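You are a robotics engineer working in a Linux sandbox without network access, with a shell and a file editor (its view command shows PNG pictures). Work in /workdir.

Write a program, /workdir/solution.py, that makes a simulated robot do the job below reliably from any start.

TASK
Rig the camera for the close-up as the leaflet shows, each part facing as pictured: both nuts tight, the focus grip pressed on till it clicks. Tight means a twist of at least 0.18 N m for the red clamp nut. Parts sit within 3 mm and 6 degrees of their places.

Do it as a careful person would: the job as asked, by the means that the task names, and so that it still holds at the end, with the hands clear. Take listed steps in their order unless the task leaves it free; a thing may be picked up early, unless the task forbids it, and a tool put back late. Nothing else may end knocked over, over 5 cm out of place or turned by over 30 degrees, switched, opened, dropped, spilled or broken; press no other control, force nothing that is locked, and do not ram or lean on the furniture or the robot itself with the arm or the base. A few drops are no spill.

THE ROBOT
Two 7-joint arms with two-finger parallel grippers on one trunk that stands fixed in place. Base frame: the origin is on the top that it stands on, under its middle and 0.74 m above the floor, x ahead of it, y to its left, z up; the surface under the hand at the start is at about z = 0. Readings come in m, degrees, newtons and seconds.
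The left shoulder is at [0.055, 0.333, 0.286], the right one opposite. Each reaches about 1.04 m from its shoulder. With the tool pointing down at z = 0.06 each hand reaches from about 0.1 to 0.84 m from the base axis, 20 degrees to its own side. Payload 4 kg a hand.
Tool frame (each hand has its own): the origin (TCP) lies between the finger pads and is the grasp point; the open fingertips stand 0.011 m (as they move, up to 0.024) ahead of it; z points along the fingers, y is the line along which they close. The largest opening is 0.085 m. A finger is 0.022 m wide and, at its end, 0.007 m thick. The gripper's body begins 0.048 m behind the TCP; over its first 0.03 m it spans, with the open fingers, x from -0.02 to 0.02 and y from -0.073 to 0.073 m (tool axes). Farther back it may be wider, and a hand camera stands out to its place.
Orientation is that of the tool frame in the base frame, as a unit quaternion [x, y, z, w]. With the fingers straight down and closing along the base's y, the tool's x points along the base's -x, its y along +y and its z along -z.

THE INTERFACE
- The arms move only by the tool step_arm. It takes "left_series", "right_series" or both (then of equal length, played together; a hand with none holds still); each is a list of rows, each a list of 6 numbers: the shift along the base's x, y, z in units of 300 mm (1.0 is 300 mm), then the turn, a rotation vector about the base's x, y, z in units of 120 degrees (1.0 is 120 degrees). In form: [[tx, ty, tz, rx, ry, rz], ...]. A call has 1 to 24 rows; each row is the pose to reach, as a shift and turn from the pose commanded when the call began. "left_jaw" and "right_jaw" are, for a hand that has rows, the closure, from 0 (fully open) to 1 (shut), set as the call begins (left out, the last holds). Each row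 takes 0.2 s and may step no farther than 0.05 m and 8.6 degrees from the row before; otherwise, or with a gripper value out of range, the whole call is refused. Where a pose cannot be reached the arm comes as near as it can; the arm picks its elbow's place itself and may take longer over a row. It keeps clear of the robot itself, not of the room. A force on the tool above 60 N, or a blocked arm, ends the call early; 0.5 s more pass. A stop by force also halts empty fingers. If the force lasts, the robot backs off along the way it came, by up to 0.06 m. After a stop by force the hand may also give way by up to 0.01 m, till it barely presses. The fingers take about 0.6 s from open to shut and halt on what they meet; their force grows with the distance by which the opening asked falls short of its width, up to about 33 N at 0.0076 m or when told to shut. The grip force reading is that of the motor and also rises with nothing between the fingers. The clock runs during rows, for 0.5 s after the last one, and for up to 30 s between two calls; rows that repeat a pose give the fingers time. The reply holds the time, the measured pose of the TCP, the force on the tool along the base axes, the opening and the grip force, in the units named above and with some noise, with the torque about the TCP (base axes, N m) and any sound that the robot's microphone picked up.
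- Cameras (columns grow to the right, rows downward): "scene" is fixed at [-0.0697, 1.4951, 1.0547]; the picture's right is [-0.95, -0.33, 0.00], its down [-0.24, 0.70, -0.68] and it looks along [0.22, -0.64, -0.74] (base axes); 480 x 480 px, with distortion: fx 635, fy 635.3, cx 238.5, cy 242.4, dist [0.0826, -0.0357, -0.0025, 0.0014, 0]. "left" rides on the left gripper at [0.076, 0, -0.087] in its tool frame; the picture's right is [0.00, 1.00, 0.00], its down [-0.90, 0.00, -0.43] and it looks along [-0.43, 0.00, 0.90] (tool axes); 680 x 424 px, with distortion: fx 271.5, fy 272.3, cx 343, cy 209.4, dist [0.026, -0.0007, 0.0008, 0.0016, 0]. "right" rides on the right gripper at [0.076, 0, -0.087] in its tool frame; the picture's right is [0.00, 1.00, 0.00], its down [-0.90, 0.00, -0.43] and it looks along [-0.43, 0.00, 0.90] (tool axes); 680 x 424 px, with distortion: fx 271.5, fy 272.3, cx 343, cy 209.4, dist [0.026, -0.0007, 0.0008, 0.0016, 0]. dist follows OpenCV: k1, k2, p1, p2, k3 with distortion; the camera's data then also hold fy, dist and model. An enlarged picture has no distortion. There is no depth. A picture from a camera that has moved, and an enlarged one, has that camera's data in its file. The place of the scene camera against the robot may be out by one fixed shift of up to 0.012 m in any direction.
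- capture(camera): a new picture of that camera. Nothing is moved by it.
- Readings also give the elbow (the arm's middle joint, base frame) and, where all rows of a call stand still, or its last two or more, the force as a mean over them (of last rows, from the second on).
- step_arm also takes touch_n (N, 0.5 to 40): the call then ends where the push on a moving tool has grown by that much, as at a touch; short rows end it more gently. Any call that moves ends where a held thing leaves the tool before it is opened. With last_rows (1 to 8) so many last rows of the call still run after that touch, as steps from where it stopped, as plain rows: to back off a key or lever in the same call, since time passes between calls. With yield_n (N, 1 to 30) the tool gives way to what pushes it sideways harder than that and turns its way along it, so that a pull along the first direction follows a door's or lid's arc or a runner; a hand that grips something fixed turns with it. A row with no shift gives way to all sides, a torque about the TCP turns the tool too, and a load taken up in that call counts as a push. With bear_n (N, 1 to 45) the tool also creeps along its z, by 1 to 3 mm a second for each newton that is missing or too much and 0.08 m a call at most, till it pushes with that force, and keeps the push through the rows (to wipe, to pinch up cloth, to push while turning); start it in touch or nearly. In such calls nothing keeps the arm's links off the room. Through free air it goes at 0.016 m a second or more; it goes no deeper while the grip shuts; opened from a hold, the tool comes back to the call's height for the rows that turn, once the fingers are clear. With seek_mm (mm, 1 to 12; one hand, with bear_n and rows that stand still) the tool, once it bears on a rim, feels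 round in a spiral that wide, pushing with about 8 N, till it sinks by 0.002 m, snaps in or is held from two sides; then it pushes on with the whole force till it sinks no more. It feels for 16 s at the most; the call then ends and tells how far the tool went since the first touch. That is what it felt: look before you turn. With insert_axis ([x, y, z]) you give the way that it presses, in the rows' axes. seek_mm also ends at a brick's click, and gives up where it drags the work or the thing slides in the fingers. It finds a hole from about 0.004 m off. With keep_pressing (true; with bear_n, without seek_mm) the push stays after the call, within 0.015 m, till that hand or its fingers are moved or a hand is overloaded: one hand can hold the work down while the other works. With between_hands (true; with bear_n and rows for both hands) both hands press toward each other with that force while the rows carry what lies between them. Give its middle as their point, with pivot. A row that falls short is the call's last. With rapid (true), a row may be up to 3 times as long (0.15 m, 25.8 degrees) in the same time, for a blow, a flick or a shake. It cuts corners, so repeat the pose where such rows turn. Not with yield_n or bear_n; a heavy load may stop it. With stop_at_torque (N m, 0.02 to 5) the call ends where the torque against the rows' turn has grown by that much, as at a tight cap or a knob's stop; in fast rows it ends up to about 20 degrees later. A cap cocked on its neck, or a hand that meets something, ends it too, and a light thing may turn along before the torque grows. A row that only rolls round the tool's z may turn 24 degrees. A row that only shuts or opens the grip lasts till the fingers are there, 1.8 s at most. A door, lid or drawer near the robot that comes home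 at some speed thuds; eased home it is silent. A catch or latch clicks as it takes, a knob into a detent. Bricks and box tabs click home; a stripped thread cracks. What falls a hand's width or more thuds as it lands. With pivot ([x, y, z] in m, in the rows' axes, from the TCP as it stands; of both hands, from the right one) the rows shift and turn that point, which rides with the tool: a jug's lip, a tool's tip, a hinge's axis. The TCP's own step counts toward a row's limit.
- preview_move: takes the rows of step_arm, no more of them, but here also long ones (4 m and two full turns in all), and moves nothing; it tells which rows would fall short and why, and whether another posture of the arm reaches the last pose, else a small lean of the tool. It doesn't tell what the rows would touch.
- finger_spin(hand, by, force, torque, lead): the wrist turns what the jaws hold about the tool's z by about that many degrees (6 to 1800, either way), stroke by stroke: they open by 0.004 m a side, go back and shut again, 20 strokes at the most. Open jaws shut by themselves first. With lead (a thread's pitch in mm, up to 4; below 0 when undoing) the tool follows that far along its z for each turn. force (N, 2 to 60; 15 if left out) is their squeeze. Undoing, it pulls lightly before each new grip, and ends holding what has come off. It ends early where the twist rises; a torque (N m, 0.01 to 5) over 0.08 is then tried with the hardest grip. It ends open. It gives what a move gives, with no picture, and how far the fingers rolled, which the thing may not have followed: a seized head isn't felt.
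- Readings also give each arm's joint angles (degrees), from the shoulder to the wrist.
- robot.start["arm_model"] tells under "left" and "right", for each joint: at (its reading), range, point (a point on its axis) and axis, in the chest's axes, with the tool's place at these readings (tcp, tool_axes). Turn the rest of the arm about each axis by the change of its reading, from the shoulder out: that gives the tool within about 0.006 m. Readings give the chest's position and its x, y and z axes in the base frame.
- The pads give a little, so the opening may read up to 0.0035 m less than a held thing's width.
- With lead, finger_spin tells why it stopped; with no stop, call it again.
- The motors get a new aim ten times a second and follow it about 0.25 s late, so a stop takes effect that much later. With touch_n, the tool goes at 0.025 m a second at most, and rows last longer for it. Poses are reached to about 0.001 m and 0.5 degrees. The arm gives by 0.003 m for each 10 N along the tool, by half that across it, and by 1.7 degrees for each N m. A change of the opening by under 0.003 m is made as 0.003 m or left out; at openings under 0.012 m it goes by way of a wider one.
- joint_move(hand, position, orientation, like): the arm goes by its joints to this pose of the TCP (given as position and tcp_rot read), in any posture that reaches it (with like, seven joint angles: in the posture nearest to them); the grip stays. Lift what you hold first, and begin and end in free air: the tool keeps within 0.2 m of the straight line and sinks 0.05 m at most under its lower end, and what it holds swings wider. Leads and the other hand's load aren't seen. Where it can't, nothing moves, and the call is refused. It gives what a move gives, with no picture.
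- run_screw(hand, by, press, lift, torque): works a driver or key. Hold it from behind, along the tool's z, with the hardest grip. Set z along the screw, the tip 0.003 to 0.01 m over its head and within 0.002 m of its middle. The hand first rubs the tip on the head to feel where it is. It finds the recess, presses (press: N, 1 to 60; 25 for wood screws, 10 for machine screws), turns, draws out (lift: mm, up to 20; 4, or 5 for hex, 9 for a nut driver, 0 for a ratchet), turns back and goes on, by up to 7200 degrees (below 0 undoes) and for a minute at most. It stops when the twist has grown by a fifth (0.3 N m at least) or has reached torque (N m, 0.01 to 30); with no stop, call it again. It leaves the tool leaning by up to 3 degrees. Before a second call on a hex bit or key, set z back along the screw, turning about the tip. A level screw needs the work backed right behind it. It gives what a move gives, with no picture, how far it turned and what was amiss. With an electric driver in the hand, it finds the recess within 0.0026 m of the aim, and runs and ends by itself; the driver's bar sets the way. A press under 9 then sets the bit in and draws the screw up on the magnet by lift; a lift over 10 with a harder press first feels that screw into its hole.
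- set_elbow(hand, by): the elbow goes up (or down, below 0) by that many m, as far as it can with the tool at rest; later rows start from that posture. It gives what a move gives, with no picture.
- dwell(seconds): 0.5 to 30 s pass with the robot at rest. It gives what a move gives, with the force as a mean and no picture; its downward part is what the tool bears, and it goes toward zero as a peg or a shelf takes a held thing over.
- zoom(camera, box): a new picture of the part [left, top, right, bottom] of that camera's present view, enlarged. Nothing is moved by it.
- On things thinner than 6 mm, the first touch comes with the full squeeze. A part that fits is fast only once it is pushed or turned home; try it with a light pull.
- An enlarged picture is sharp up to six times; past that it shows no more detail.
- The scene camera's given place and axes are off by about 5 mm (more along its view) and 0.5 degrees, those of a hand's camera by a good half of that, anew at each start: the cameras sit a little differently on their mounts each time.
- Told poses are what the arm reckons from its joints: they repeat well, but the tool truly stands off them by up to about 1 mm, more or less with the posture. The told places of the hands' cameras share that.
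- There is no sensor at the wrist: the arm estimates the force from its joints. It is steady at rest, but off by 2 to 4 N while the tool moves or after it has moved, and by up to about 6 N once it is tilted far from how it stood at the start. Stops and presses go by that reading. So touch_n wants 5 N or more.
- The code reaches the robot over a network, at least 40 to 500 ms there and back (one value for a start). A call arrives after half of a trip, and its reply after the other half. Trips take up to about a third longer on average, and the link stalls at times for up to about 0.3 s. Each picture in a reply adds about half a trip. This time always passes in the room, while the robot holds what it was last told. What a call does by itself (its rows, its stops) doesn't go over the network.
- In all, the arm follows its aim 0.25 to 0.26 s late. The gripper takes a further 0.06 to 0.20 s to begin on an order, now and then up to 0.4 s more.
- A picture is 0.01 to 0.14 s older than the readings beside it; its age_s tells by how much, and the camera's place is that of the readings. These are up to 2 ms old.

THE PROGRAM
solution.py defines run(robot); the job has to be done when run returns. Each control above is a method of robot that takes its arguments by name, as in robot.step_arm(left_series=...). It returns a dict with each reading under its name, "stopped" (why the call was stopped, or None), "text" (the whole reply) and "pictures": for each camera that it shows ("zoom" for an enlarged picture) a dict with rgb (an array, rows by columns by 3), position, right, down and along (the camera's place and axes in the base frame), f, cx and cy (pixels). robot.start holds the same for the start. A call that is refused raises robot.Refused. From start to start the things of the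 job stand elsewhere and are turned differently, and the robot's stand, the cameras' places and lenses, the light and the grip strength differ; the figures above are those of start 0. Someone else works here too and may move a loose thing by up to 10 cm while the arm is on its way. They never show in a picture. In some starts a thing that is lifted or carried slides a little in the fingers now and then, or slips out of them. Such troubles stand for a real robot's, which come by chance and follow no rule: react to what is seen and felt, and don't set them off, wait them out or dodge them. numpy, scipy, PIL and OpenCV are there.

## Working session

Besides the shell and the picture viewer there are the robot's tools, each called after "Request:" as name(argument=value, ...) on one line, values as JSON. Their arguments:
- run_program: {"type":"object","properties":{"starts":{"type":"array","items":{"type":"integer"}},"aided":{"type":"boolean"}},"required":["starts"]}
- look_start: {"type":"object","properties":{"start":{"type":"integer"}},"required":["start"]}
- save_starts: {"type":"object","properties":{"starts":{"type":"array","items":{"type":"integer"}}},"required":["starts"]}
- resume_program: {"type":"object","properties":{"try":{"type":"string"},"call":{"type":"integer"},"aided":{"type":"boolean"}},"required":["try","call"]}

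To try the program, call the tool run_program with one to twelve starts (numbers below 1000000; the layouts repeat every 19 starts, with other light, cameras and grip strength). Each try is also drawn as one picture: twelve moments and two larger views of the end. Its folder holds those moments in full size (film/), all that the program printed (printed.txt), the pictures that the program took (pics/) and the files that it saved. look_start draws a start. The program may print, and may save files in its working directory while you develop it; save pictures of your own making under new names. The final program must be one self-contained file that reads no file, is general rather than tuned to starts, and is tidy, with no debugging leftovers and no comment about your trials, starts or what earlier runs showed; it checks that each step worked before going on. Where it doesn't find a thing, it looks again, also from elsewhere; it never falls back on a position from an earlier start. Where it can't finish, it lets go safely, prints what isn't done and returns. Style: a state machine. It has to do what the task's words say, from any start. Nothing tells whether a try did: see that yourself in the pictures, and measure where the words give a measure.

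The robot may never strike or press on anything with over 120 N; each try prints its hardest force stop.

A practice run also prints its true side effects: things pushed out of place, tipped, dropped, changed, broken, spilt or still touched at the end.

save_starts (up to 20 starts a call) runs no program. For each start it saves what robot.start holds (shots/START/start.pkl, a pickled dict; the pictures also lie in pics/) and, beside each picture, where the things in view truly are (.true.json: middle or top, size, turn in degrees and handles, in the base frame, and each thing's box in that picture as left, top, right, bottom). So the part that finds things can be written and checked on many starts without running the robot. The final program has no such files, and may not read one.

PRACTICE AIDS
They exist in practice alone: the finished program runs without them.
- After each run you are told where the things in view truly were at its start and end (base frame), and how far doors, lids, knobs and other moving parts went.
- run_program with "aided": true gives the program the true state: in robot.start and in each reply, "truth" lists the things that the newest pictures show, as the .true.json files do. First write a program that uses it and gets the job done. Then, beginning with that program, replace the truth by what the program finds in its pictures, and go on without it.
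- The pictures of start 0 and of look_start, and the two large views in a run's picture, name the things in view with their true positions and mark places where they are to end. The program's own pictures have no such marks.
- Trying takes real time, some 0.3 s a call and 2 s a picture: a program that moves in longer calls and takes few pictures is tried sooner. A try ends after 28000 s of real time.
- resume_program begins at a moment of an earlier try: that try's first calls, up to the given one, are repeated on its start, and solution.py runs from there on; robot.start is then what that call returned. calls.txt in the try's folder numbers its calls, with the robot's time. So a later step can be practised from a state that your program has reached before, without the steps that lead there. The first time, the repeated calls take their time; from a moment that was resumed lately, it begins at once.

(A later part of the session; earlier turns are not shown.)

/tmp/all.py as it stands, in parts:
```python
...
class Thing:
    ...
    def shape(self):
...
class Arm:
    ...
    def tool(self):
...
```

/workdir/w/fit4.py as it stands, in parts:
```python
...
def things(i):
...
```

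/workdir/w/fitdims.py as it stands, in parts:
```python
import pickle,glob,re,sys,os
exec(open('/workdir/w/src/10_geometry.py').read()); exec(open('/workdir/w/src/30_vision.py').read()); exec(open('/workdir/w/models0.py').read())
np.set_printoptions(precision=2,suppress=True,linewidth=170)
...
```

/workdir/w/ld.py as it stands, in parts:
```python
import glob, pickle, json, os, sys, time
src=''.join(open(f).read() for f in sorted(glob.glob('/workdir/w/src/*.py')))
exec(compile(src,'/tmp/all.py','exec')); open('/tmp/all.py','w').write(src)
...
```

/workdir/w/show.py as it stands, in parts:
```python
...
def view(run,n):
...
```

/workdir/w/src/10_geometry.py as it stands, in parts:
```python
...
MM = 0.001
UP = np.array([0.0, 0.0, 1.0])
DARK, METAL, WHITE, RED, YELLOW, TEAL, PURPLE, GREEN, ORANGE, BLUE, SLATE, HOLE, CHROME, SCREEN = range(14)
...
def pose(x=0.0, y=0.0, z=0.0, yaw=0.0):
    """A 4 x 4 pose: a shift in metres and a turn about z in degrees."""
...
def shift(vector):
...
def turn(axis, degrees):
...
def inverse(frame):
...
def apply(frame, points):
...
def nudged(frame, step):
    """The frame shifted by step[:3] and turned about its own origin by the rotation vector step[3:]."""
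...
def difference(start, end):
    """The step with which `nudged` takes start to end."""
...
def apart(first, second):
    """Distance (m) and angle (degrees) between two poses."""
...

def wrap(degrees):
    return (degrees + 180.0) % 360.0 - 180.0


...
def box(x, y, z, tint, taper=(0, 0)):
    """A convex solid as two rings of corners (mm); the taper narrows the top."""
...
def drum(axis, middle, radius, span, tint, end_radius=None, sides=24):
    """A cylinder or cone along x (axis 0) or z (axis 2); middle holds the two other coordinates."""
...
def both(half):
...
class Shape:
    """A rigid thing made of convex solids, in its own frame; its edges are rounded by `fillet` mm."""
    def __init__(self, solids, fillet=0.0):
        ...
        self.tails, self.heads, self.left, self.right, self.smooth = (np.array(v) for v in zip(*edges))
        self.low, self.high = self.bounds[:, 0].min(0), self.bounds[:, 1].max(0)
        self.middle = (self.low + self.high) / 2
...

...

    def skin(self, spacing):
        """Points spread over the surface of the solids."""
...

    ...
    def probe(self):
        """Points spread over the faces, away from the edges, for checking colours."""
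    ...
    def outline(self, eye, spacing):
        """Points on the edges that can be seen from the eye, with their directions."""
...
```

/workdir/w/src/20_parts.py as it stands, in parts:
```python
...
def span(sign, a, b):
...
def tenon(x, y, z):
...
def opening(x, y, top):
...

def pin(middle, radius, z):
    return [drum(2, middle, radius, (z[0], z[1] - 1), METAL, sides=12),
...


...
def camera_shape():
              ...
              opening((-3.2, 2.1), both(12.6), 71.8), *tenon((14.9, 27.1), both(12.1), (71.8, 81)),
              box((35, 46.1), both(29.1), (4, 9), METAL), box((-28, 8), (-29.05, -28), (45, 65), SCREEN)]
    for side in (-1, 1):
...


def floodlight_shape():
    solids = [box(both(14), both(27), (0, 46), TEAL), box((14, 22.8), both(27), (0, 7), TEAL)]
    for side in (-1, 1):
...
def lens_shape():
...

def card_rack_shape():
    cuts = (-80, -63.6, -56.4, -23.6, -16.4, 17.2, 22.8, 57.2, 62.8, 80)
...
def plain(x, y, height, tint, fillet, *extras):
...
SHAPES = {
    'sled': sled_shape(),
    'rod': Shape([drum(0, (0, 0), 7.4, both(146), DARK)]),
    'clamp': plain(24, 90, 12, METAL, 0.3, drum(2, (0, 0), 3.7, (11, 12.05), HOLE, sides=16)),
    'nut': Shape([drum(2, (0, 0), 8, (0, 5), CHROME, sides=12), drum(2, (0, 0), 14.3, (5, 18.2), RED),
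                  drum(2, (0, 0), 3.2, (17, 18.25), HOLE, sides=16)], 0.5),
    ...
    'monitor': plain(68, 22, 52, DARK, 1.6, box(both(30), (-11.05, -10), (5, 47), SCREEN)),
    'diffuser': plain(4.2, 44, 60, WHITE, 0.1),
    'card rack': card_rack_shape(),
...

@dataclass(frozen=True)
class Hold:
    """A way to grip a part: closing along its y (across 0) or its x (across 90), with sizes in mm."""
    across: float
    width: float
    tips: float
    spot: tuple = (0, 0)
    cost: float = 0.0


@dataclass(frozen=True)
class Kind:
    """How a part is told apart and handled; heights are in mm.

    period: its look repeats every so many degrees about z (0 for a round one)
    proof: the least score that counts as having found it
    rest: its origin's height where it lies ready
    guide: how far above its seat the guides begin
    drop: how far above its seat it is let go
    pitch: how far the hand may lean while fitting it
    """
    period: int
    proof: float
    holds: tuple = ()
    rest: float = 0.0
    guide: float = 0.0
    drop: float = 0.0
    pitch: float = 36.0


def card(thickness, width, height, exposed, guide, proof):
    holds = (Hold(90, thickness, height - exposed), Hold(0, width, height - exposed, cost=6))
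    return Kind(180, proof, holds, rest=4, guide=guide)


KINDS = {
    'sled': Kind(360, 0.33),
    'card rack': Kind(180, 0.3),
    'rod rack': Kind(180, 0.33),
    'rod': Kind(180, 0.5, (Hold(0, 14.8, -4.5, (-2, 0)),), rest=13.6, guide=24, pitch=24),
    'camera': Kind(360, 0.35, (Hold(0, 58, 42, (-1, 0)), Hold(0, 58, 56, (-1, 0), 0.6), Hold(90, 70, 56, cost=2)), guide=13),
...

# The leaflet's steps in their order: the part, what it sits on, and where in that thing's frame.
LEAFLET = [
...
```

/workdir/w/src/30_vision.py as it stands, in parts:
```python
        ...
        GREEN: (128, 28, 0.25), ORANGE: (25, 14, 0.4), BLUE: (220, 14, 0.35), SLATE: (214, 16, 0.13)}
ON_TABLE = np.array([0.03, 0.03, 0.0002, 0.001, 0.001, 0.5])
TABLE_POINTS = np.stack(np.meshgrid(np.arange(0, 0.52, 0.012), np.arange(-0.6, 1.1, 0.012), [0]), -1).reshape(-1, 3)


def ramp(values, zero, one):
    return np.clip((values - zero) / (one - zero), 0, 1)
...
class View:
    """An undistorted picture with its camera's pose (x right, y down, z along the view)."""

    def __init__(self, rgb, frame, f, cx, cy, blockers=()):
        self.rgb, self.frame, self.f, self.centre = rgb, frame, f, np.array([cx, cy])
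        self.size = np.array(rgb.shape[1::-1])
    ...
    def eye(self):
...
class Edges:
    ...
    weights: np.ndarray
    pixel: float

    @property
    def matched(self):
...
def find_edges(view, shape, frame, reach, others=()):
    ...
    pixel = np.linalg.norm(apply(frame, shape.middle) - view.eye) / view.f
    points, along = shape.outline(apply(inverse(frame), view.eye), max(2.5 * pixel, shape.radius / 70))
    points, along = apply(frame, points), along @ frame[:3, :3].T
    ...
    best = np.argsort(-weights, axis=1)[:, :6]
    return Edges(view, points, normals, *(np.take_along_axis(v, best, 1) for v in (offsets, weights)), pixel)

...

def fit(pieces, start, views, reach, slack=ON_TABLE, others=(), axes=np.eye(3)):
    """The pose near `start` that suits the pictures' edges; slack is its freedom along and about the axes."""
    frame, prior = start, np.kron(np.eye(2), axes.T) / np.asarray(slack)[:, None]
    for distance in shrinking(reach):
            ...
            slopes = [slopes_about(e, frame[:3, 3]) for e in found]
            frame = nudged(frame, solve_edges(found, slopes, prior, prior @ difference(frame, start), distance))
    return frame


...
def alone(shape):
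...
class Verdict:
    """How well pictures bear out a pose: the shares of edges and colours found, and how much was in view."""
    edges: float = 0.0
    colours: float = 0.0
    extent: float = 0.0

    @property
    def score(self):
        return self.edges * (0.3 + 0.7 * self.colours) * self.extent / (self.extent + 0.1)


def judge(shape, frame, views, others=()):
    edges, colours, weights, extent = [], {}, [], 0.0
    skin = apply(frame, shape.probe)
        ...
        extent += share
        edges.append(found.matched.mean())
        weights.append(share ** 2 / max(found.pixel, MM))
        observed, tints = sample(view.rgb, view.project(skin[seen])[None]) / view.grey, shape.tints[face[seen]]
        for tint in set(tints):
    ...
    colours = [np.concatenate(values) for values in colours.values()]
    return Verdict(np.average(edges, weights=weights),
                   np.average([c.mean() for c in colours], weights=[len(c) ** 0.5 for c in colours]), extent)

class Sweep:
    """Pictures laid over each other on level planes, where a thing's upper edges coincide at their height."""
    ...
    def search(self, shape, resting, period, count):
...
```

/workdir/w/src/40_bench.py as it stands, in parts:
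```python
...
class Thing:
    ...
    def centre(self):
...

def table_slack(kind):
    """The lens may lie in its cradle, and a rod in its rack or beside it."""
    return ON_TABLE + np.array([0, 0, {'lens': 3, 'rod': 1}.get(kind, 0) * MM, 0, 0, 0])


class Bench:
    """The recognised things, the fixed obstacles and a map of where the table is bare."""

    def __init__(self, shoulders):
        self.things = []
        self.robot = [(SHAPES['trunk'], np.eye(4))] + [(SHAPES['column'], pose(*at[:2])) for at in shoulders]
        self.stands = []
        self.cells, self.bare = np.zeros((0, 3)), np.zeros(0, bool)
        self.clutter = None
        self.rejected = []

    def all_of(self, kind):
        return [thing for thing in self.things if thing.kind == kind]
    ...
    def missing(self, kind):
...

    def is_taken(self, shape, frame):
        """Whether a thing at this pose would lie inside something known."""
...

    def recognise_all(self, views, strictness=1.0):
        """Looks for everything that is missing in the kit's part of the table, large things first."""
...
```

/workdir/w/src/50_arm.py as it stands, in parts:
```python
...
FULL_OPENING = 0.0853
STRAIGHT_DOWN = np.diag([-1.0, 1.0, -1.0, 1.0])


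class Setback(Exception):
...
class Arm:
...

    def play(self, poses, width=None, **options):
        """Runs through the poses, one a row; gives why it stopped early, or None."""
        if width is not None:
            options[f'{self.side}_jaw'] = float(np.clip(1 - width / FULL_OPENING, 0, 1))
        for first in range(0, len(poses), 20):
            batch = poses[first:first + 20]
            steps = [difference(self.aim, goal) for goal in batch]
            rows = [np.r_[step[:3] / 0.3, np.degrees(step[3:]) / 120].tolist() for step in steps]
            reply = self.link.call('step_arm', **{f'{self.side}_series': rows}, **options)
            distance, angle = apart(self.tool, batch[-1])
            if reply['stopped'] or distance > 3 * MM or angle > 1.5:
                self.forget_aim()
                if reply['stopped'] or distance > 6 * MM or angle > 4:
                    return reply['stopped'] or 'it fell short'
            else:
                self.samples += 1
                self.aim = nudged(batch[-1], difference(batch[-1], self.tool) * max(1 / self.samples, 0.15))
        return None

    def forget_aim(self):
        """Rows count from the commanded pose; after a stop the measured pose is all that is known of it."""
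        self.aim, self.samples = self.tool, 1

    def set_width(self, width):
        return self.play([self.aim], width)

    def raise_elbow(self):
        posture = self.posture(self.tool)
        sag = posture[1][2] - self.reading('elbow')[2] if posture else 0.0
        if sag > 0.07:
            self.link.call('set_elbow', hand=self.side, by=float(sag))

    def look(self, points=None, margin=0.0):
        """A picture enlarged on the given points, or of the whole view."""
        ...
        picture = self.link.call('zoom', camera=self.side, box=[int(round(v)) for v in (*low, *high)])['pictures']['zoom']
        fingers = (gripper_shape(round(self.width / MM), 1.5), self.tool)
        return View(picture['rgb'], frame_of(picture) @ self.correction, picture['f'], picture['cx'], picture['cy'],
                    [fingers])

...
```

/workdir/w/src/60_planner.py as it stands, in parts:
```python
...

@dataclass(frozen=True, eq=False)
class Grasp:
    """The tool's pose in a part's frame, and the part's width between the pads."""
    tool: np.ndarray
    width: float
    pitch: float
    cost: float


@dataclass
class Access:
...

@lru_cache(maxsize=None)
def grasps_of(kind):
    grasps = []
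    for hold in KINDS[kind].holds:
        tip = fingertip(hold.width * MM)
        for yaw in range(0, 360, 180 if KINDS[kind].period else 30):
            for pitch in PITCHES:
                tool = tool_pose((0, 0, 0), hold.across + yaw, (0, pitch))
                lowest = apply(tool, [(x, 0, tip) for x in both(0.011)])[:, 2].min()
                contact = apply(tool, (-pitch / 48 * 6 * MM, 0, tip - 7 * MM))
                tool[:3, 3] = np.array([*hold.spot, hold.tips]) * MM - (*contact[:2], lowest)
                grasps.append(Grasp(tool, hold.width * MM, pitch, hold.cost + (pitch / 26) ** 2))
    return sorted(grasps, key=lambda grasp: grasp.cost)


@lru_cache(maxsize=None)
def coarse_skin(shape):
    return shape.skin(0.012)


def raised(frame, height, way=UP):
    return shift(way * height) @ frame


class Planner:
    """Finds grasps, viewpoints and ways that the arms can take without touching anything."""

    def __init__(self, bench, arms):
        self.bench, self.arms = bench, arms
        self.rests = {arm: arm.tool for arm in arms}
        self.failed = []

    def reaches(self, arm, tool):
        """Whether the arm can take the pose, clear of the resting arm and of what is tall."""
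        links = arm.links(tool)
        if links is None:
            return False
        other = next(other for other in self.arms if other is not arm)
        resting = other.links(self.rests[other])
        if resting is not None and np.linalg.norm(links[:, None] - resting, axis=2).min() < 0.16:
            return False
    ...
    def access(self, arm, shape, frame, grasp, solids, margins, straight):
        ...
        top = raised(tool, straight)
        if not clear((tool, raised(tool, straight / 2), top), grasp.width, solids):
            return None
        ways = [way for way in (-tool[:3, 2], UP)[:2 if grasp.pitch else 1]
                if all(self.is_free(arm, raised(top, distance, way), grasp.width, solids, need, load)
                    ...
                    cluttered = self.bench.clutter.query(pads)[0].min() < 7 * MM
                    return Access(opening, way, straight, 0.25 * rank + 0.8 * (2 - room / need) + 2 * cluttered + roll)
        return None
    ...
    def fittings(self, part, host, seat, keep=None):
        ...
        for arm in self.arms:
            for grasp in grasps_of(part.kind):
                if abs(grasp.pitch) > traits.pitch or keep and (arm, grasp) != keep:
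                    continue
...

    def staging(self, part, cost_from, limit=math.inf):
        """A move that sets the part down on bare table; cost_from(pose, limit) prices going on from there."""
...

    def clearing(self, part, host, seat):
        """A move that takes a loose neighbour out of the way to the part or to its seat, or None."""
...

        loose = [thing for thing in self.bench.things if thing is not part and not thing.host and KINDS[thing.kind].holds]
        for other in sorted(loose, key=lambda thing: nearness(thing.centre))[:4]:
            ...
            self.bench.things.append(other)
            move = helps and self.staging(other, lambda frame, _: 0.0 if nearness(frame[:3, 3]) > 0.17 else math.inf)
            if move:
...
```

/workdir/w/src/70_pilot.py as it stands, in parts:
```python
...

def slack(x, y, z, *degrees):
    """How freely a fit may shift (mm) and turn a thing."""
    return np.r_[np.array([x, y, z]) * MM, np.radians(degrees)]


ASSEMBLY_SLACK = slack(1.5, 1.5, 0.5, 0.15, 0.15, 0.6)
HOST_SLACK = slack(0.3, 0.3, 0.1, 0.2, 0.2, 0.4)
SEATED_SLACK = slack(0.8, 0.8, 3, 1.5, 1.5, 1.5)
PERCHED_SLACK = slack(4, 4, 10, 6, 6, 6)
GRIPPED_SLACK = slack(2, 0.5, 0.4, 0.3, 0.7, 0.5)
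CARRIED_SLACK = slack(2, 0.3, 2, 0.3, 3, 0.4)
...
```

```bash
cd /workdir; cp -r w/src w/src_v2; python3 - <<'E'
import re
def sub(f, a, b, n=1):
    p='/workdir/w/src/'+f; s=open(p).read()
    assert s.count(a)>=1, (f,a)
    if n==1: assert s.count(a)==1, (f,a,s.count(a))
    open(p,'w').write(s.replace(a,b))
G='10_geometry.py'
sub(G,"""def wrap(degrees):""",'''def tilt_of(frame):
    """The angle in degrees between a frame's z and the vertical."""
    return math.degrees(math.acos(np.clip(frame[2, 2], -1, 1)))


def raised(frame, height, way=UP):
    return shift(way * height) @ frame


def swivelled(frame, point, axis, degrees):
    """The frame turned about a line through a point; both are given in the base frame."""
    return shift(point) @ turn(axis, degrees) @ shift(-point) @ frame


def wrap(degrees):''')
sub(G,"""        self.low, self.high = self.bounds""","""        self.vertices = np.vstack([ring for rings in self.rings for ring in rings])
        self.low, self.high = self.bounds""")
sub(G,"""    def skin(self, spacing):""",'''    def grounded(self, frame):
        """The frame lifted or lowered till the shape touches the table."""
        return raised(frame, -apply(frame, self.vertices)[:, 2].min())

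    def skin(self, spacing):''')
sub('60_planner.py',"""def raised(frame, height, way=UP):
    return shift(way * height) @ frame


""","")
P='20_parts.py'
sub(P,"""def pin(middle""","""def socket(x, y):
    return box(both(x / 2), both(y / 2), (-0.05, 1), HOLE)


def bore(radius, bottom, top):
    return drum(2, (0, 0), radius, (bottom - 0.05, top + 0.05), HOLE, sides=16)


def pin(middle""")
sub(P,"box((-28, 8), (-29.05, -28), (45, 65), SCREEN)]","box((-28, 8), (-29.05, -28), (45, 65), SCREEN),\n              socket(41.4, 17.2)]")
sub(P,"box((14, 22.8), both(27), (0, 7), TEAL)]","box((14, 22.8), both(27), (0, 7), TEAL), socket(11, 11)]")
sub(P,"""def card_rack_shape():""",'''def hood_shape():
    slots = [opening(span(side, 8.3, 15.7), both(31), 78) for side in (-1, 1)]
    return plain(48, 76, 78, DARK, 1.0, *slots, box(both(24.05), both(23.5), (21.5, 65.7), HOLE), socket(17.3, 25.2))


def filter_shape(tint):
    sides = [box(both(3), span(side, 22.4, 30), (7.6, 51.6), tint) for side in (-1, 1)]
    return Shape([*sides, *(box(both(3), both(30), z, tint) for z in ((0, 7.6), (51.6, 85)))], 0.5)


def bar_shape():
    tenons = [solid for y in (-60, 0, 60) for solid in tenon(both(5), (y - 5, y + 5), (14, 25.2))]
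    return plain(26, 156, 14, METAL, 0.4, *tenons, socket(13.2, 25.2))


def microphone_shape():
    return plain(24.2, 24.2, 18, DARK, 1.3, socket(11, 11), drum(0, (0, 29), 9, (-30, -4.3), CHROME),
                 drum(0, (0, 29), 12, (-4.3, 28.5), PURPLE), drum(0, (0, 29), 12, (28.5, 34), PURPLE, 8))


def card_rack_shape():''')
s=open('/workdir/w/src/'+P).read()
a=s.index("    'clamp': plain(24"); b=s.index("    'diffuser': plain")
s=s[:a]+"""    'clamp': plain(24, 90, 12, METAL, 0.3, bore(3.7, 0, 12)),
    'nut': Shape([drum(2, (0, 0), 8, (0, 5), RED), drum(2, (0, 0), 14.3, (5, 18.2), RED), bore(3.2, 0, 18.2)], 0.5),
    'grip': Shape([drum(2, (0, 0), 15.6, (0, 20.4), WHITE), bore(4.3, 0, 1)]),
    'camera': camera_shape(),
    'lens': lens_shape(),
    'cartridge': plain(4.1, 24, 36, BLUE, 0.1),
    'battery': plain(21, 37, 50, YELLOW, 0.3),
    'hood': hood_shape(),
    'green': filter_shape(GREEN),
    'orange': filter_shape(ORANGE),
    'bar': bar_shape(),
    'floodlight': floodlight_shape(),
    'microphone': microphone_shape(),
    'monitor': plain(68, 22, 52, DARK, 1.6, box(both(30), (-11.05, -10), (5, 47), SCREEN), socket(11, 11)),
"""+s[b:]
a=s.index("@dataclass(frozen=True)\nclass Hold"); b=s.index("# The leaflet's steps")
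s=s[:a]+'''@dataclass(frozen=True)
class Hold:
    """A way to grip a part: closing along its y (across 0) or its x (across 90), with sizes in mm."""
    across: float
    width: float
    height: float
    spot: tuple = (0, 0)
    cost: float = 0.0


@dataclass(frozen=True)
class Kind:
    """How a part is told apart and handled; heights are in mm.

    period: its look repeats every so many degrees about z (0 for a round one)
    proof: the least score that counts as having found it
    holds: how it is held for fitting, with the height of the fingertips
    rest: its origin's height where it lies ready
    guide: how far above its seat the guides begin
    drop: how far above its seat it is let go
    pitch: how far the hand may lean while fitting it
    falls: the turns, as rotation vectors in degrees, that it may lie in after a fall
    rolls: how it is held to roll it upright again, with the height of the pads' middle
    """
    period: int
    proof: float
    holds: tuple = ()
    rest: float = 0.0
    guide: float = 0.0
    drop: float = 0.0
    pitch: float = 36.0
    falls: tuple = ()
    rolls: tuple = ()


STANDING, INVERTED = (0, 0, 0), (0, 180, 0)
ON_FRONT, ON_BACK, ON_LEFT, ON_RIGHT = (0, 90, 0), (0, -90, 0), (-90, 0, 0), (90, 0, 0)
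SIDES = (ON_FRONT, ON_BACK, ON_LEFT, ON_RIGHT)


def card(thickness, width, height, exposed, guide, proof):
    holds = (Hold(90, thickness, height - exposed), Hold(0, width, height - exposed, cost=6))
    return Kind(180, proof, holds, rest=4, guide=guide, falls=(ON_FRONT,), rolls=(Hold(0, width, height - 5.8),))


KINDS = {
    'sled': Kind(360, 0.33),
    'card rack': Kind(180, 0.3),
    'rod rack': Kind(180, 0.33),
    'rod': Kind(180, 0.5, (Hold(0, 14.8, -4.5, (-2, 0)), *(Hold(0, 14.8, -4.5, (x, 0), 4) for x in both(30))),
                rest=13.6, guide=24, pitch=24, falls=(STANDING,)),
    'camera': Kind(360, 0.35, (Hold(0, 58, 42, (-1, 0)), Hold(0, 58, 56, (-1, 0), 0.6), Hold(90, 70, 56, cost=2)),
                   guide=13, falls=(*SIDES, (0, -170, 0)), rolls=(Hold(0, 58, 36), Hold(90, 70, 62))),
    'hood': Kind(180, 0.45, (Hold(90, 48, 65), Hold(0, 76, 52, cost=0.4), Hold(90, 48, 45, cost=0.1)),
                 guide=10, falls=(ON_FRONT, ON_LEFT, INVERTED), rolls=(Hold(0, 76, 39), Hold(90, 48, 39))),
    'lens': Kind(360, 0.35, (Hold(0, 48, -9, (2, 0)),),
                 rest=24.7, guide=60, falls=(ON_FRONT, ON_BACK), rolls=(Hold(0, 48, 0, (2, 0)),)),
    'bar': Kind(180, 0.35, (Hold(90, 26, 3, (0, 27)), Hold(90, 26, 3, (0, -27))),
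                guide=10, pitch=24, falls=(ON_FRONT, INVERTED)),
    'floodlight': Kind(360, 0.3, (Hold(0, 54, 22, (1, 0)), Hold(90, 36.8, 26, (4.4, 0), 2)), guide=12, drop=0.7,
                       falls=(*SIDES, INVERTED), rolls=(Hold(0, 54, 23), Hold(90, 36.8, 23, (4.4, 0)))),
    'battery': Kind(180, 0.4, (Hold(0, 37, 35), Hold(90, 21, 30, cost=1)),
                    guide=31, falls=(ON_FRONT, ON_LEFT), rolls=(Hold(0, 37, 25), Hold(90, 21, 25))),
    'microphone': Kind(360, 0.38, (Hold(0, 24, 9),), guide=12, drop=0.4,
                       falls=(ON_LEFT, ON_RIGHT, (0, 44, 0), (0, -48, 0)), rolls=(Hold(90, 64, 29, (2, 0)),)),
    'monitor': Kind(360, 0.45, (Hold(0, 22, 28), Hold(90, 68, 28, cost=0.6)), guide=12, drop=0.7,
                    falls=(*SIDES, INVERTED), rolls=(Hold(0, 22, 26), Hold(90, 68, 26))),
    'clamp': Kind(180, 0.42, (Hold(90, 24, 2), *(Hold(90, 24, 4.5, (0, y), 0.1 + abs(y) / 16) for y in (0, 32, -32))),
                  guide=27, drop=5.8, pitch=0, falls=(ON_FRONT,)),
    'grip': Kind(0, 0.42, (Hold(0, 31, 5),), guide=13, pitch=0, falls=(ON_FRONT, INVERTED), rolls=(Hold(0, 31, 10),)),
    'nut': Kind(0, 0.4, (Hold(0, 28.6, 6.5),),
                guide=15, drop=4, pitch=0, falls=(ON_FRONT, INVERTED), rolls=(Hold(0, 28.6, 11.6),)),
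    'green': card(6, 60, 85, 16, 66, 0.3),
    'orange': card(6, 60, 85, 16, 66, 0.33),
    'cartridge': card(4.1, 24, 36, 15, 17, 0.23),
    'diffuser': card(4.2, 44, 60, 16, 40, 0.26),
}
CARDS = ('green', 'orange', 'cartridge', 'diffuser')


def lying(kind, spin):
    """A part's pose on the bare table, turned by a rotation vector, with its middle over the origin."""
    return SHAPES[kind].grounded(turn(spin, 1) @ shift(-SHAPES[kind].middle))


'''+s[b:]
open('/workdir/w/src/'+P,'w').write(s)
V='30_vision.py'
sub(V,'''    """How well pictures bear out a pose: the shares of edges and colours found, and how much was in view."""
    edges: float = 0.0
    colours: float = 0.0
    extent: float = 0.0
''','''    """How well pictures bear out a pose: the shares of edges and colours found, and how much was in view.

    The evidence grows with each edge found and shrinks with each one missed, which tells look-alike poses apart.
    """
    edges: float = 0.0
    colours: float = 0.0
    extent: float = 0.0
    evidence: float = 0.0
''')
sub(V,"edges, colours, weights, extent = [], {}, [], 0.0","edges, colours, weights, extent, evidence = [], {}, [], 0.0, 0.0")
sub(V,"        edges.append(found.matched.mean())\n","        edges.append(found.matched.mean())\n        evidence += (found.matched - 0.35).sum() * found.spacing\n")
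sub(V,"""    return Verdict(np.average(edges, weights=weights),
                   np.average([c.mean() for c in colours], weights=[len(c) ** 0.5 for c in colours]), extent)""",
"""    colour = np.average([c.mean() for c in colours], weights=[len(c) ** 0.5 for c in colours])
    return Verdict(np.average(edges, weights=weights), colour, extent, evidence * (0.3 + 0.7 * colour))""")
sub(V,"    pixel: float\n","    pixel: float\n    spacing: float\n")
sub(V,"""    points, along = shape.outline(apply(inverse(frame), view.eye), max(2.5 * pixel, shape.radius / 70))""",
"""    spacing = max(2.5 * pixel, shape.radius / 70)
    points, along = shape.outline(apply(inverse(frame), view.eye), spacing)""")
sub(V,"for v in (offsets, weights)), pixel)","for v in (offsets, weights)), pixel, spacing)")
sub(V,'''def fit(pieces, start, views, reach, slack=ON_TABLE, others=(), axes=np.eye(3)):
    """The pose near `start` that suits the pictures' edges; slack is its freedom along and about the axes."""
    frame, prior = start, np.kron(np.eye(2), axes.T) / np.asarray(slack)[:, None]''','''def fit(pieces, start, views, reach, freedom=ON_TABLE, others=(), axes=np.eye(3), expected=None):
    """The pose near `start` that suits the pictures' edges.

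    The freedom tells how far it may stray from the expected pose, along and about the axes.
    """
    frame, prior = start, np.kron(np.eye(2), axes.T) / freedom[:, None]
    expected = start if expected is None else expected''')
sub(V,"prior @ difference(frame, start), distance))\n    return frame\n","prior @ difference(frame, expected), distance))\n    return frame\n")
sub(V,"""ON_TABLE = np.array([0.03, 0.03, 0.0002, 0.001, 0.001, 0.5])
""","")
sub(V,"""def ramp(values""",'''def slack(x, y, z, *degrees):
    """How freely a fit may shift (mm) and turn a thing."""
    return np.r_[np.array([x, y, z]) * MM, np.radians(degrees)]


ON_TABLE = slack(30, 30, 0.2, 0.06, 0.06, 29)
ASKEW = slack(6, 6, 10, 8, 8, 8)


def ramp(values''')
sub(V,'''    """An undistorted picture with its camera's pose (x right, y down, z along the view)."""

    def __init__(self, rgb, frame, f, cx, cy, blockers=()):
        self.rgb, self.frame, self.f, self.centre = rgb, frame, f, np.array([cx, cy])''','''    """An undistorted picture with the poses of its camera (x right, y down, z along the view) and of the tool."""

    def __init__(self, rgb, frame, f, cx, cy, blockers=(), tool=None):
        self.rgb, self.frame, self.f, self.centre, self.tool = rgb, frame, f, np.array([cx, cy]), tool''')
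sub('70_pilot.py','''def slack(x, y, z, *degrees):
    """How freely a fit may shift (mm) and turn a thing."""
    return np.r_[np.array([x, y, z]) * MM, np.radians(degrees)]


''','')
E
grep -h "in hand" runs/021_*/notes.txt | awk '{print $5}' | sort | uniq -c | head -20; for r in runs/021_*; do grep -B3 "in hand \[e0.[0-6]" $r/notes.txt | grep -E "==|in hand" | cut -c1-110; done; grep -h "inserted" runs/021_start1/notes.txt | sed -n 5,8p | cut -c1-220; grep -h "pressed" runs/021*/notes.txt
```

```text
      1 [e0.69
      1 [e0.78
      1 [e0.79
      1 [e0.80
      2 [e0.81
      3 [e0.82
      3 [e0.83
      4 [e0.84
      4 [e0.85
      7 [e0.86
      3 [e0.87
      6 [e0.88
      4 [e0.89
      9 [e0.91
      5 [e0.92
      5 [e0.93
      3 [e0.94
      9 [e0.95
      6 [e0.96
      4 [e0.97
  c490 v145 == t=1365 step 15 microphone left p-12 w24 open 42/32 cost 0.2 
  c498 v148 in hand [e0.69 c0.96 x1.0 s0.62] [-0.2 0.1 0.1] [0. 0.5 0. ]
  c159 v56 inserted 0 stopped in row 7 (left hand): the force on the tool changed by as much as was asked; the commanded pose now lies on the row's line, as far along as the tool got [ 1. -0.4 12.7 0.7 5.2 0.4] [0.8, -0.
  c164 v57 inserted 1 stopped in row 10 (left hand): the force on the tool changed by as much as was asked; the commanded pose now lies on the row's line, as far along as the tool got [-1. 1.2 4.3 2.8 -0.9 3. ] [-0.6, 2.
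  c197 v63 inserted 0 stopped in row 10 (left hand): the force on the tool changed by as much as was asked; the commanded pose now lies on the row's line, as far along as the tool got [-0.8 1.2 4.3 4.1 2.4 -1.4] [0.1, 2.
  c231 v69 inserted 0 None [-0.1 -1.1 1. 0.7 -1.5 4.5] [1.3, -2.8, 3.8]
  c232 v69 pressed [ 0.2 -1.5 -5.7 -6.4 -0.1 1.6] heard: snap
  c246 v70 pressed [-0.9 0.5 -6.5 0.1 -0.1 2.6] heard: snap
  c276 v75 pressed [-0.5 -0. -1.4 -6.6 -0.3 -2. ] heard: snap | stopped in row 15 (left hand): the force on the tool changed by as much as was asked; the commanded pose now lies on the row's line, as far along as the tool got
  c247 v73 pressed [ 0. -0.8 -1.3 -4. -2.6 3.3] heard: snap | stopped in row 15 (left hand): the force on the tool changed by as much as was asked; the commanded pose now lies on the row's line, as far along as the tool got
  c261 v77 pressed [ 0.4 -0. -4. 0.8 -6.2 -3.1] heard: snap
```

```bash
cd /workdir; cat > w/ed.py <<'E'
def sub(f, a, b, n=1):
    p='/workdir/w/src/'+f; s=open(p).read()
    assert s.count(a)>=1, (f,a)
    if n==1: assert s.count(a)==1, (f,a,s.count(a))
    open(p,'w').write(s.replace(a,b))
def cut(f, a, b, new):
    p='/workdir/w/src/'+f; s=open(p).read()
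    assert s.count(a)==1, (f,a,s.count(a))
    i=s.index(a); j=s.index(b,i+1) if b else len(s)
    open(p,'w').write(s[:i]+new+s[j:])
G,P,V,B,A,L,T,J='10_geometry.py 20_parts.py 30_vision.py 40_bench.py 50_arm.py 60_planner.py 70_pilot.py 80_job.py'.split()
E
python3 - <<'E'
exec(open('/workdir/w/ed.py').read())
sub(P,"guide=15, drop=4, pitch=0","guide=15, drop=5, pitch=0")
sub(P,"""    'grip': Kind(0, 0.42, (Hold(0, 31, 5),), guide=13, pitch=0, falls=(ON_FRONT, INVERTED), rolls=(Hold(0, 31, 10),)),""",
"""    'grip': Kind(0, 0.42, (Hold(0, 31, 5),),
                 guide=13, drop=1.5, pitch=0, falls=(ON_FRONT, INVERTED), rolls=(Hold(0, 31, 10),)),""")
sub(P,"rest=13.6, guide=24, pitch=24, falls=(STANDING,)),","rest=13.6, guide=24, pitch=24),")
cut(B,"def table_slack","class Bench",'''def table_slack(kind):
    """The lens may lie in its cradle, and a rod in its rack or beside it."""
    return ON_TABLE + slack(0, 0, {'lens': 3, 'rod': 1}.get(kind, 0), 0, 0, 0)


def likeliest(matches):
    """Of the (verdict, pose) pairs that score about best, the one with the most evidence; earlier ones win ties."""
    top = max((verdict.score for verdict, _ in matches), default=0.0)
    best = Verdict(evidence=-math.inf), None
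    for verdict, frame in matches:
        if verdict.score >= 0.8 * top and verdict.evidence > best[0].evidence + 0.02 * abs(verdict.evidence):
            best = verdict, frame
    return best


''')
sub(B,"""        self.rejected = []
""","""        self.rejected = []
        self.fallen = set()
""")
cut(B,"    def is_taken","    def recognise_all",'''    def is_possible(self, kind, frame, others):
        """Whether a thing at this pose would lie outside all others, and is no look-alike seen through before."""
        shape = SHAPES[kind]
        core = apply(frame, (shape.probe[::4] + shape.middle) / 2)
        inside = sum(other.distance(apply(inverse(at), core)) < 0 for other, at in others)
        doubts = sum(name == kind and apart(frame, at)[0] < 0.015 for name, at in self.rejected)
        return np.mean(inside > 0) <= 0.12 and doubts < 2

    def restings(self, kind):
        """How a kind may be lying: as it was laid ready, or on any of its faces once one has fallen."""
        traits, poses = KINDS[kind], []
        if kind in self.fallen:
            poses = [lying(kind, spin) for spin in traits.falls]
            poses += [lying(kind, STANDING)] if kind == 'rod' else []
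        return [pose(z=traits.rest * MM)] + poses

    def matches(self, kind, frame, views, reach, others):
        """Fits a kind near a pose, also turned end for end and, if it may have fallen, askew."""
        shape, starts = SHAPES[kind], [frame]
        if KINDS[kind].holds and (KINDS[kind].period == 360 or tilt_of(frame) > 30):
            starts.append(swivelled(frame, apply(frame, shape.middle), UP, 180))
        frames = [fit(alone(shape), start, views, reach, table_slack(kind), others) for start in starts]
        found = [(judge(shape, at, views, others), at) for at in frames]
        if kind in self.fallen:
            level, at = likeliest(found)
            at = fit(alone(shape), at, views, reach, ASKEW, others)
            askew = judge(shape, at, views, others)
            found += [(askew, at)] if askew.edges > level.edges + 0.08 else []
        return found

    def locate(self, kind, sweep, known=None):
        """The verdict on the likeliest pose of a kind in a sweep, and that pose; `known` is the thing to find again."""
        others, restings = self.solids(known), self.restings(kind)
        found = self.matches(kind, known.frame, sweep.views, 8 * MM, others) if known else []
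        for resting in restings:
            period = KINDS[kind].period if tilt_of(resting) < 30 or tilt_of(resting) > 175 else 360
            guesses = [at for _, at in sweep.search(SHAPES[kind], resting, period or 1, 14)
                       if self.is_possible(kind, at, others)]
            for guess in guesses[:2 if known or len(restings) > 1 else 4]:
                found += [match for match in self.matches(kind, guess, sweep.views, 5 * MM, others)
                          if self.is_possible(kind, match[1], others)]
        return likeliest(found)

    def recognise(self, kind, sweep, strictness=1.0):
        """Adds as many things of a kind as are missing and can be made out in the sweep."""
        while self.missing(kind) > 0:
            verdict, frame = self.locate(kind, sweep)
            if verdict.score < KINDS[kind].proof * strictness:
                return
            self.things.append(Thing(kind, frame))

    def refresh(self, views, place):
        """Forgets the loose things near a place that are no longer there, and looks there for all that is missing."""
        for thing in [thing for thing in self.things if not thing.host and thing is not self.sled]:
            if np.linalg.norm(thing.centre[:2] - place[:2]) < 0.13:
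                others = self.solids(thing)
                frame = fit(alone(thing.shape), thing.frame, views, 4 * MM, table_slack(thing.kind), others)
                verdict = judge(thing.shape, frame, views, others)
                if verdict.extent > 1 and verdict.score < 0.6 * KINDS[thing.kind].proof:
                    self.things.remove(thing)
        sweep = Sweep(views, place - 0.17, place + 0.17, 0.16)
        for kind in KINDS:
            self.recognise(kind, sweep)

''')
# arm
cut(A,"    def play(self","    def set_width",'''    def play(self, poses, width=None, **options):
        """Runs through the poses, one a row; gives why it stopped early, or None."""
        if width is not None:
            options[f'{self.side}_jaw'] = float(np.clip(1 - width / FULL_OPENING, 0, 1))
        for first in range(0, len(poses), 20):
            way = [self.aim] + poses[first:first + 20]
            steps = [difference(self.aim, goal) for goal in way[1:]]
            rows = [np.r_[step[:3] / 0.3, np.degrees(step[3:]) / 120].tolist() for step in steps]
            reply = self.link.call('step_arm', **{f'{self.side}_series': rows}, **options)
            distance, angle = apart(self.tool, way[-1])
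            if "row's line" in (reply['stopped'] or ''):
                passed = [self.aim] + [at for ends in zip(way, way[1:]) for at in between(*ends, 0.5 * MM)]
                self.aim = min(passed, key=lambda at: np.linalg.norm(at[:3, 3] - self.reading('position')))
                return TOUCHED
            if reply['stopped'] or 'out of reach' in reply['text']:
                self.forget_aim()
                if reply['stopped'] or distance > 6 * MM or angle > 4:
                    return reply['stopped'] or 'its pose is out of reach'
            elif np.linalg.norm(self.reading('wrist_force')) > 12:
                self.aim = way[-1]
            elif distance > 4 * MM or angle > 2:
                self.forget_aim()
            else:
                self.samples += 1
                self.aim = nudged(way[-1], difference(way[-1], self.tool) * max(1 / self.samples, 0.15))
        return None

    def forget_aim(self):
        """Rows count from the commanded pose; after a stop the measured pose is all that is known of it."""
        self.aim, self.samples = self.tool, 1

''')
sub(A,"STRAIGHT_DOWN = np.diag([-1.0, 1.0, -1.0, 1.0])\n","STRAIGHT_DOWN = np.diag([-1.0, 1.0, -1.0, 1.0])\nTOUCHED = 'it touched something'\n")
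sub(A,"""    def look(self, points=None, margin=0.0):""",'''    def is_twisted(self):
        """Whether the shoulder has drifted far out of the posture that plans are made for."""
        posture, joints = self.posture(self.tool), self.reading('joint angles')
        return abs(joints[2]) > 80 or bool(posture) and abs(joints[0] - posture[0][0]) > 70

    def untwist(self):
        posture = self.posture(self.tool)
        if posture:
            self.link.call('joint_move', hand=self.side, position=list(self.reading('position')),
                           orientation=list(self.reading('tcp_rot')), like=posture[0].tolist())
            self.forget_aim()

    def look(self, points=None, margin=0.0):''')
sub(A,"""        fingers = (gripper_shape(round(self.width / MM), 1.5), self.tool)
        return View(picture['rgb'], frame_of(picture) @ self.correction, picture['f'], picture['cx'], picture['cy'],
                    [fingers])""","""        tool = frame_of(picture) @ inverse(self.told_mount)
        return View(picture['rgb'], tool @ self.mount, picture['f'], picture['cx'], picture['cy'],
                    [(gripper_shape(round(self.width / MM), 1.5), tool)], tool)""")
# planner
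cut(L,"@dataclass(frozen=True, eq=False)\nclass Grasp","@dataclass\nclass Access",'''@dataclass(frozen=True, eq=False)
class Grasp:
    """The tool's pose in a part's frame, and the part's width between the pads."""
    tool: np.ndarray
    width: float
    cost: float
    for_fitting: bool


''')
cut(L,"@lru_cache(maxsize=None)\ndef grasps_of","class Planner",'''@lru_cache(maxsize=None)
def upright_grasps(kind):
    """Grasps of a part that stands upright; a leaning hand keeps its fingertips at the hold's height."""
    traits, grasps = KINDS[kind], []
    for hold, yaw, pitch in product(traits.holds, range(0, 360, 180 if traits.period else 30), PITCHES):
        tip = fingertip(hold.width * MM)
        tool = tool_pose((0, 0, 0), hold.across + yaw, (0, pitch))
        lowest = apply(tool, [(x, 0, tip) for x in both(0.011)])[:, 2].min()
        contact = apply(tool, (-pitch / 48 * 6 * MM, 0, tip - 7 * MM))
        tool[:3, 3] = np.array([*hold.spot, hold.height]) * MM - (*contact[:2], lowest)
        grasps.append(Grasp(tool, hold.width * MM, hold.cost, abs(pitch) <= traits.pitch))
    return grasps


@lru_cache(maxsize=None)
def rolling_grasps(kind):
    """Grasps from all round a part, with fingertips that stay off the table on whichever face it lies."""
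    traits, shape, grasps = KINDS[kind], SHAPES[kind], []
    for hold, yaw, pitch in product(traits.rolls, range(0, 360, 180 if traits.period else 30), range(-165, 181, 15)):
        tip, hand = fingertip(hold.width * MM), gripper_shape(round(hold.width) + 3)
        tool = tool_pose(np.array([*hold.spot, hold.height]) * MM, hold.across + yaw, (0, pitch)) @ pose(z=7 * MM - tip)
        while hand.distance(apply(inverse(tool), coarse_skin(shape))).min() < 0:
            tool = tool @ pose(z=-2 * MM)
        corners, way = apply(tool, [(x, 0, tip) for x in both(0.011)]), tool[:3, 2]
        tool[:3, 3] += (way < -0.1) * np.maximum(shape.low + 1.6 * MM - corners.min(0), 0)
        tool[:3, 3] -= (way > 0.1) * np.maximum(corners.max(0) - shape.high + 1.6 * MM, 0)
        grasps.append(Grasp(tool, hold.width * MM, 0.5, kind in CARDS and abs(pitch) <= 45))
    return grasps


@lru_cache(maxsize=None)
def coarse_skin(shape):
    return shape.skin(0.012)


def lean_cost(tool):
    """What it costs to lean the hand so; infinite where it cannot lean that far."""
    lean = 180 - tilt_of(tool)
    return (lean / 26) ** 2 if lean < 62 and abs(tool[2, 1]) < 0.45 else math.inf


''')
sub(L,"""    def reaches(self, arm, tool):""",'''    def grasps(self, kind):
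        return upright_grasps(kind) + (rolling_grasps(kind) if kind in self.bench.fallen else [])

    def reaches(self, arm, tool):''')
sub(L,"""        if not clear((tool, raised(tool, straight / 2), top), grasp.width, solids):""","""        if lean_cost(tool) == math.inf or not clear((tool, raised(tool, straight / 2), top), grasp.width, solids):""")
sub(L,"[:2 if grasp.pitch else 1]","[:2 if lean_cost(tool) > 0.02 else 1]")
sub(L,"""                    return Access(opening, way, straight, 0.25 * rank + 0.8 * (2 - room / need) + 2 * cluttered + roll)""",
"""                    cost = lean_cost(tool) / 2 + 0.25 * rank + 0.8 * (2 - room / need) + 2 * cluttered + roll
                    return Access(opening, way, straight, cost)""")
sub(L,"""            for grasp in grasps_of(part.kind):
                if abs(grasp.pitch) > traits.pitch or keep and (arm, grasp) != keep:""","""            for grasp in self.grasps(part.kind):
                if not grasp.for_fitting or keep and (arm, grasp) != keep:""")
cut(L,"    def staging(self","    def clearing",'''    def staging(self, part, spin, cost_from, limit=math.inf):
        """A move that lays the part on bare table, turned by `spin`; cost_from(pose, limit) prices going on from there."""
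        shape, resting, solids = part.shape, lying(part.kind, spin), self.bench.solids(part)
        picks = []
        for arm, grasp in product(self.arms, self.grasps(part.kind)):
            entry = lean_cost(resting @ grasp.tool) < math.inf and self.entry(arm, part, part.frame, grasp)
            if entry:
                picks.append((STAGING + grasp.cost / 2 + entry.cost + 0.4 * (arm.side == 'right'), arm, grasp, entry))
        picks = sorted(picks, key=lambda pick: pick[0] + lean_cost(resting @ pick[2].tool) / 2)[:6]
        floor = min((pick[0] + lean_cost(resting @ pick[2].tool) / 2 for pick in picks), default=math.inf)
        size = np.linalg.norm(apply(resting, shape.corners)[:, :2], axis=1).max()
        best = None
        for (spot, room), yaw in product(self.bench.free_spots(), range(0, 360, 45)):
            if room > size + 0.01 and floor < limit:
                seat = pose(*spot, 0, yaw) @ resting
                later = cost_from(seat, limit - floor)
                for cost, arm, grasp, entry in picks:
                    access = cost + later < limit and self.access(arm, shape, seat, grasp, solids, PICK_MARGINS, 0.012)
                    if access and cost + later + access.cost < limit:
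                        best = Move(arm, part, grasp, entry, None, seat, access, cost + later + access.cost)
                        limit = best.cost - 0.3
        return best

    def plan(self, part, host, seat):
        """The next move that brings the part toward its seat, or None."""
        def cost_from(frame, limit):
            move = self.cheapest(fittings, frame, limit)
            return move.cost if move else math.inf

        def cost_of_rolling(frame, _):
            rolls = [grasp for grasp in rolling_grasps(part.kind) if lean_cost(grasp.tool) < math.inf]
            entries = (self.entry(arm, part, frame, grasp) for arm, grasp in product(self.arms, rolls))
            return min((entry.cost for entry in entries if entry), default=math.inf)

        kind, fittings = part.kind, self.fittings(part, host, seat)
        direct = self.cheapest(fittings, part.frame)
        fallen = kind in self.bench.fallen and tilt_of(part.frame) > 30
        if not fittings or kind in CARDS and (direct or not fallen) or direct and direct.cost < fittings[0].cost + STAGING:
            return direct
        move = self.staging(part, ON_FRONT if kind in CARDS else STANDING, cost_from, direct.cost if direct else math.inf)
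        if move or direct or not fallen:
            return move or direct
        moves = (self.staging(part, spin, cost_of_rolling) for spin in KINDS[kind].falls if spin in SIDES)
        return min((move for move in moves if move), key=lambda move: move.cost, default=None)

''')
sub(L,"""        loose = [thing for thing in self.bench.things if thing is not part and not thing.host and KINDS[thing.kind].holds]""",
"""        def cost_from(frame, _):
            return 0.0 if nearness(frame[:3, 3]) > 0.17 else math.inf

        loose = [thing for thing in self.bench.things
                 if thing is not part and not thing.host and KINDS[thing.kind].holds and thing.kind not in CARDS]""")
sub(L,"self.staging(other, lambda frame, _: 0.0 if nearness(frame[:3, 3]) > 0.17 else math.inf)","self.staging(other, STANDING, cost_from)")
E
cat w/t_plan.py
```

```text
exec(open('/workdir/w/t_map.py').read().split("if __name__")[0])
class Rob:
    def __init__(s,n): s.start=pickle.load(open(f'/workdir/shots/{n}/start.pkl','rb'))
def park(arm,y):
    az=100 if arm.side=='left' else math.degrees(math.asin(np.clip((y-0.62+0.33)/0.27,-0.87,0.77)))
    return arm.at_polar(0.3 if arm.side=='left' else .27,az,.36,az+180)
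def setpose(arm,t):
    arm.link.reply={**arm.link.reply,arm.side+'_position':t[:3,3],arm.side+'_tcp_rot':Rotation.from_matrix(t[:3,:3]).as_quat(),arm.side+'_joint angles':(arm.posture(t) or [np.zeros(7)])[0]}; arm.aim=t
for s in map(int,sys.argv[1:]):
    b=bench(s); link=Link(Rob(s)); arms=[Arm(link,'left'),Arm(link,'right')]
    for a in arms: setpose(a,park(a,b.sled.frame[1,3]))
    P=Planner(b,arms); out=[]; t0=time.time(); last=arms[0]
    for kind,hk,at in LEAFLET:
        for rep in range(4):
            parts=[t for t in b.all_of(kind) if t.host is None]
            if not parts: out.append(f'{kind}:MISSING'); break
            host=b.all_of(hk)[0]; seat=shift(np.array(at)*MM)
            ms=[m for m in (P.plan(p,host,seat) for p in parts) if m]
            if not ms: ms=[m for m in (P.clearing(p,host,seat) for p in parts) if m]
            if not ms:
                out.append(f'{kind}:NOPLAN({len(P.fittings(parts[0],host,seat))})'); parts[0].put(host.frame@seat,host); break
            m=min(ms,key=lambda m:m.cost); fl=''
            if m.arm is not last:
                if not P.route(last,P.rests[last],.085,b.solids()): fl+=' NOPARK'
                setpose(last,P.rests[last]); last=m.arm
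            tool=m.part.frame@m.grasp.tool
            if not P.route(m.arm,raised(tool,BACK_OFF,m.entry.way),m.entry.opening,b.solids()): fl+=' NOROUTE1'
            setpose(m.arm,raised(raised(tool,m.entry.straight),BACK_OFF,m.entry.way))
            hov=raised(m.goal@m.grasp.tool,m.exit.straight+KINDS[kind].drop*MM)
            if not P.route(m.arm,hov,m.grasp.width,b.solids(m.part),(m.part.shape,inverse(m.grasp.tool))): fl+=' NOROUTE2'
            setpose(m.arm,raised(m.goal@m.grasp.tool,BACK_OFF,m.exit.way))
            if m.cost>.9 or fl or not m.host: out.append(f"{m.part.kind}:{m.arm.side[0]}{'' if m.host else ' STAGE'} p{m.grasp.pitch} w{m.grasp.width*1e3:.0f} c{m.cost:.1f} q{m.arm.posture(tool)[0][6]:.0f}{fl}")
            m.part.put(m.goal,m.host)
            if m.host: break
    print(s,f'{time.time()-t0:.0f}s',' | '.join(out),flush=True)
```

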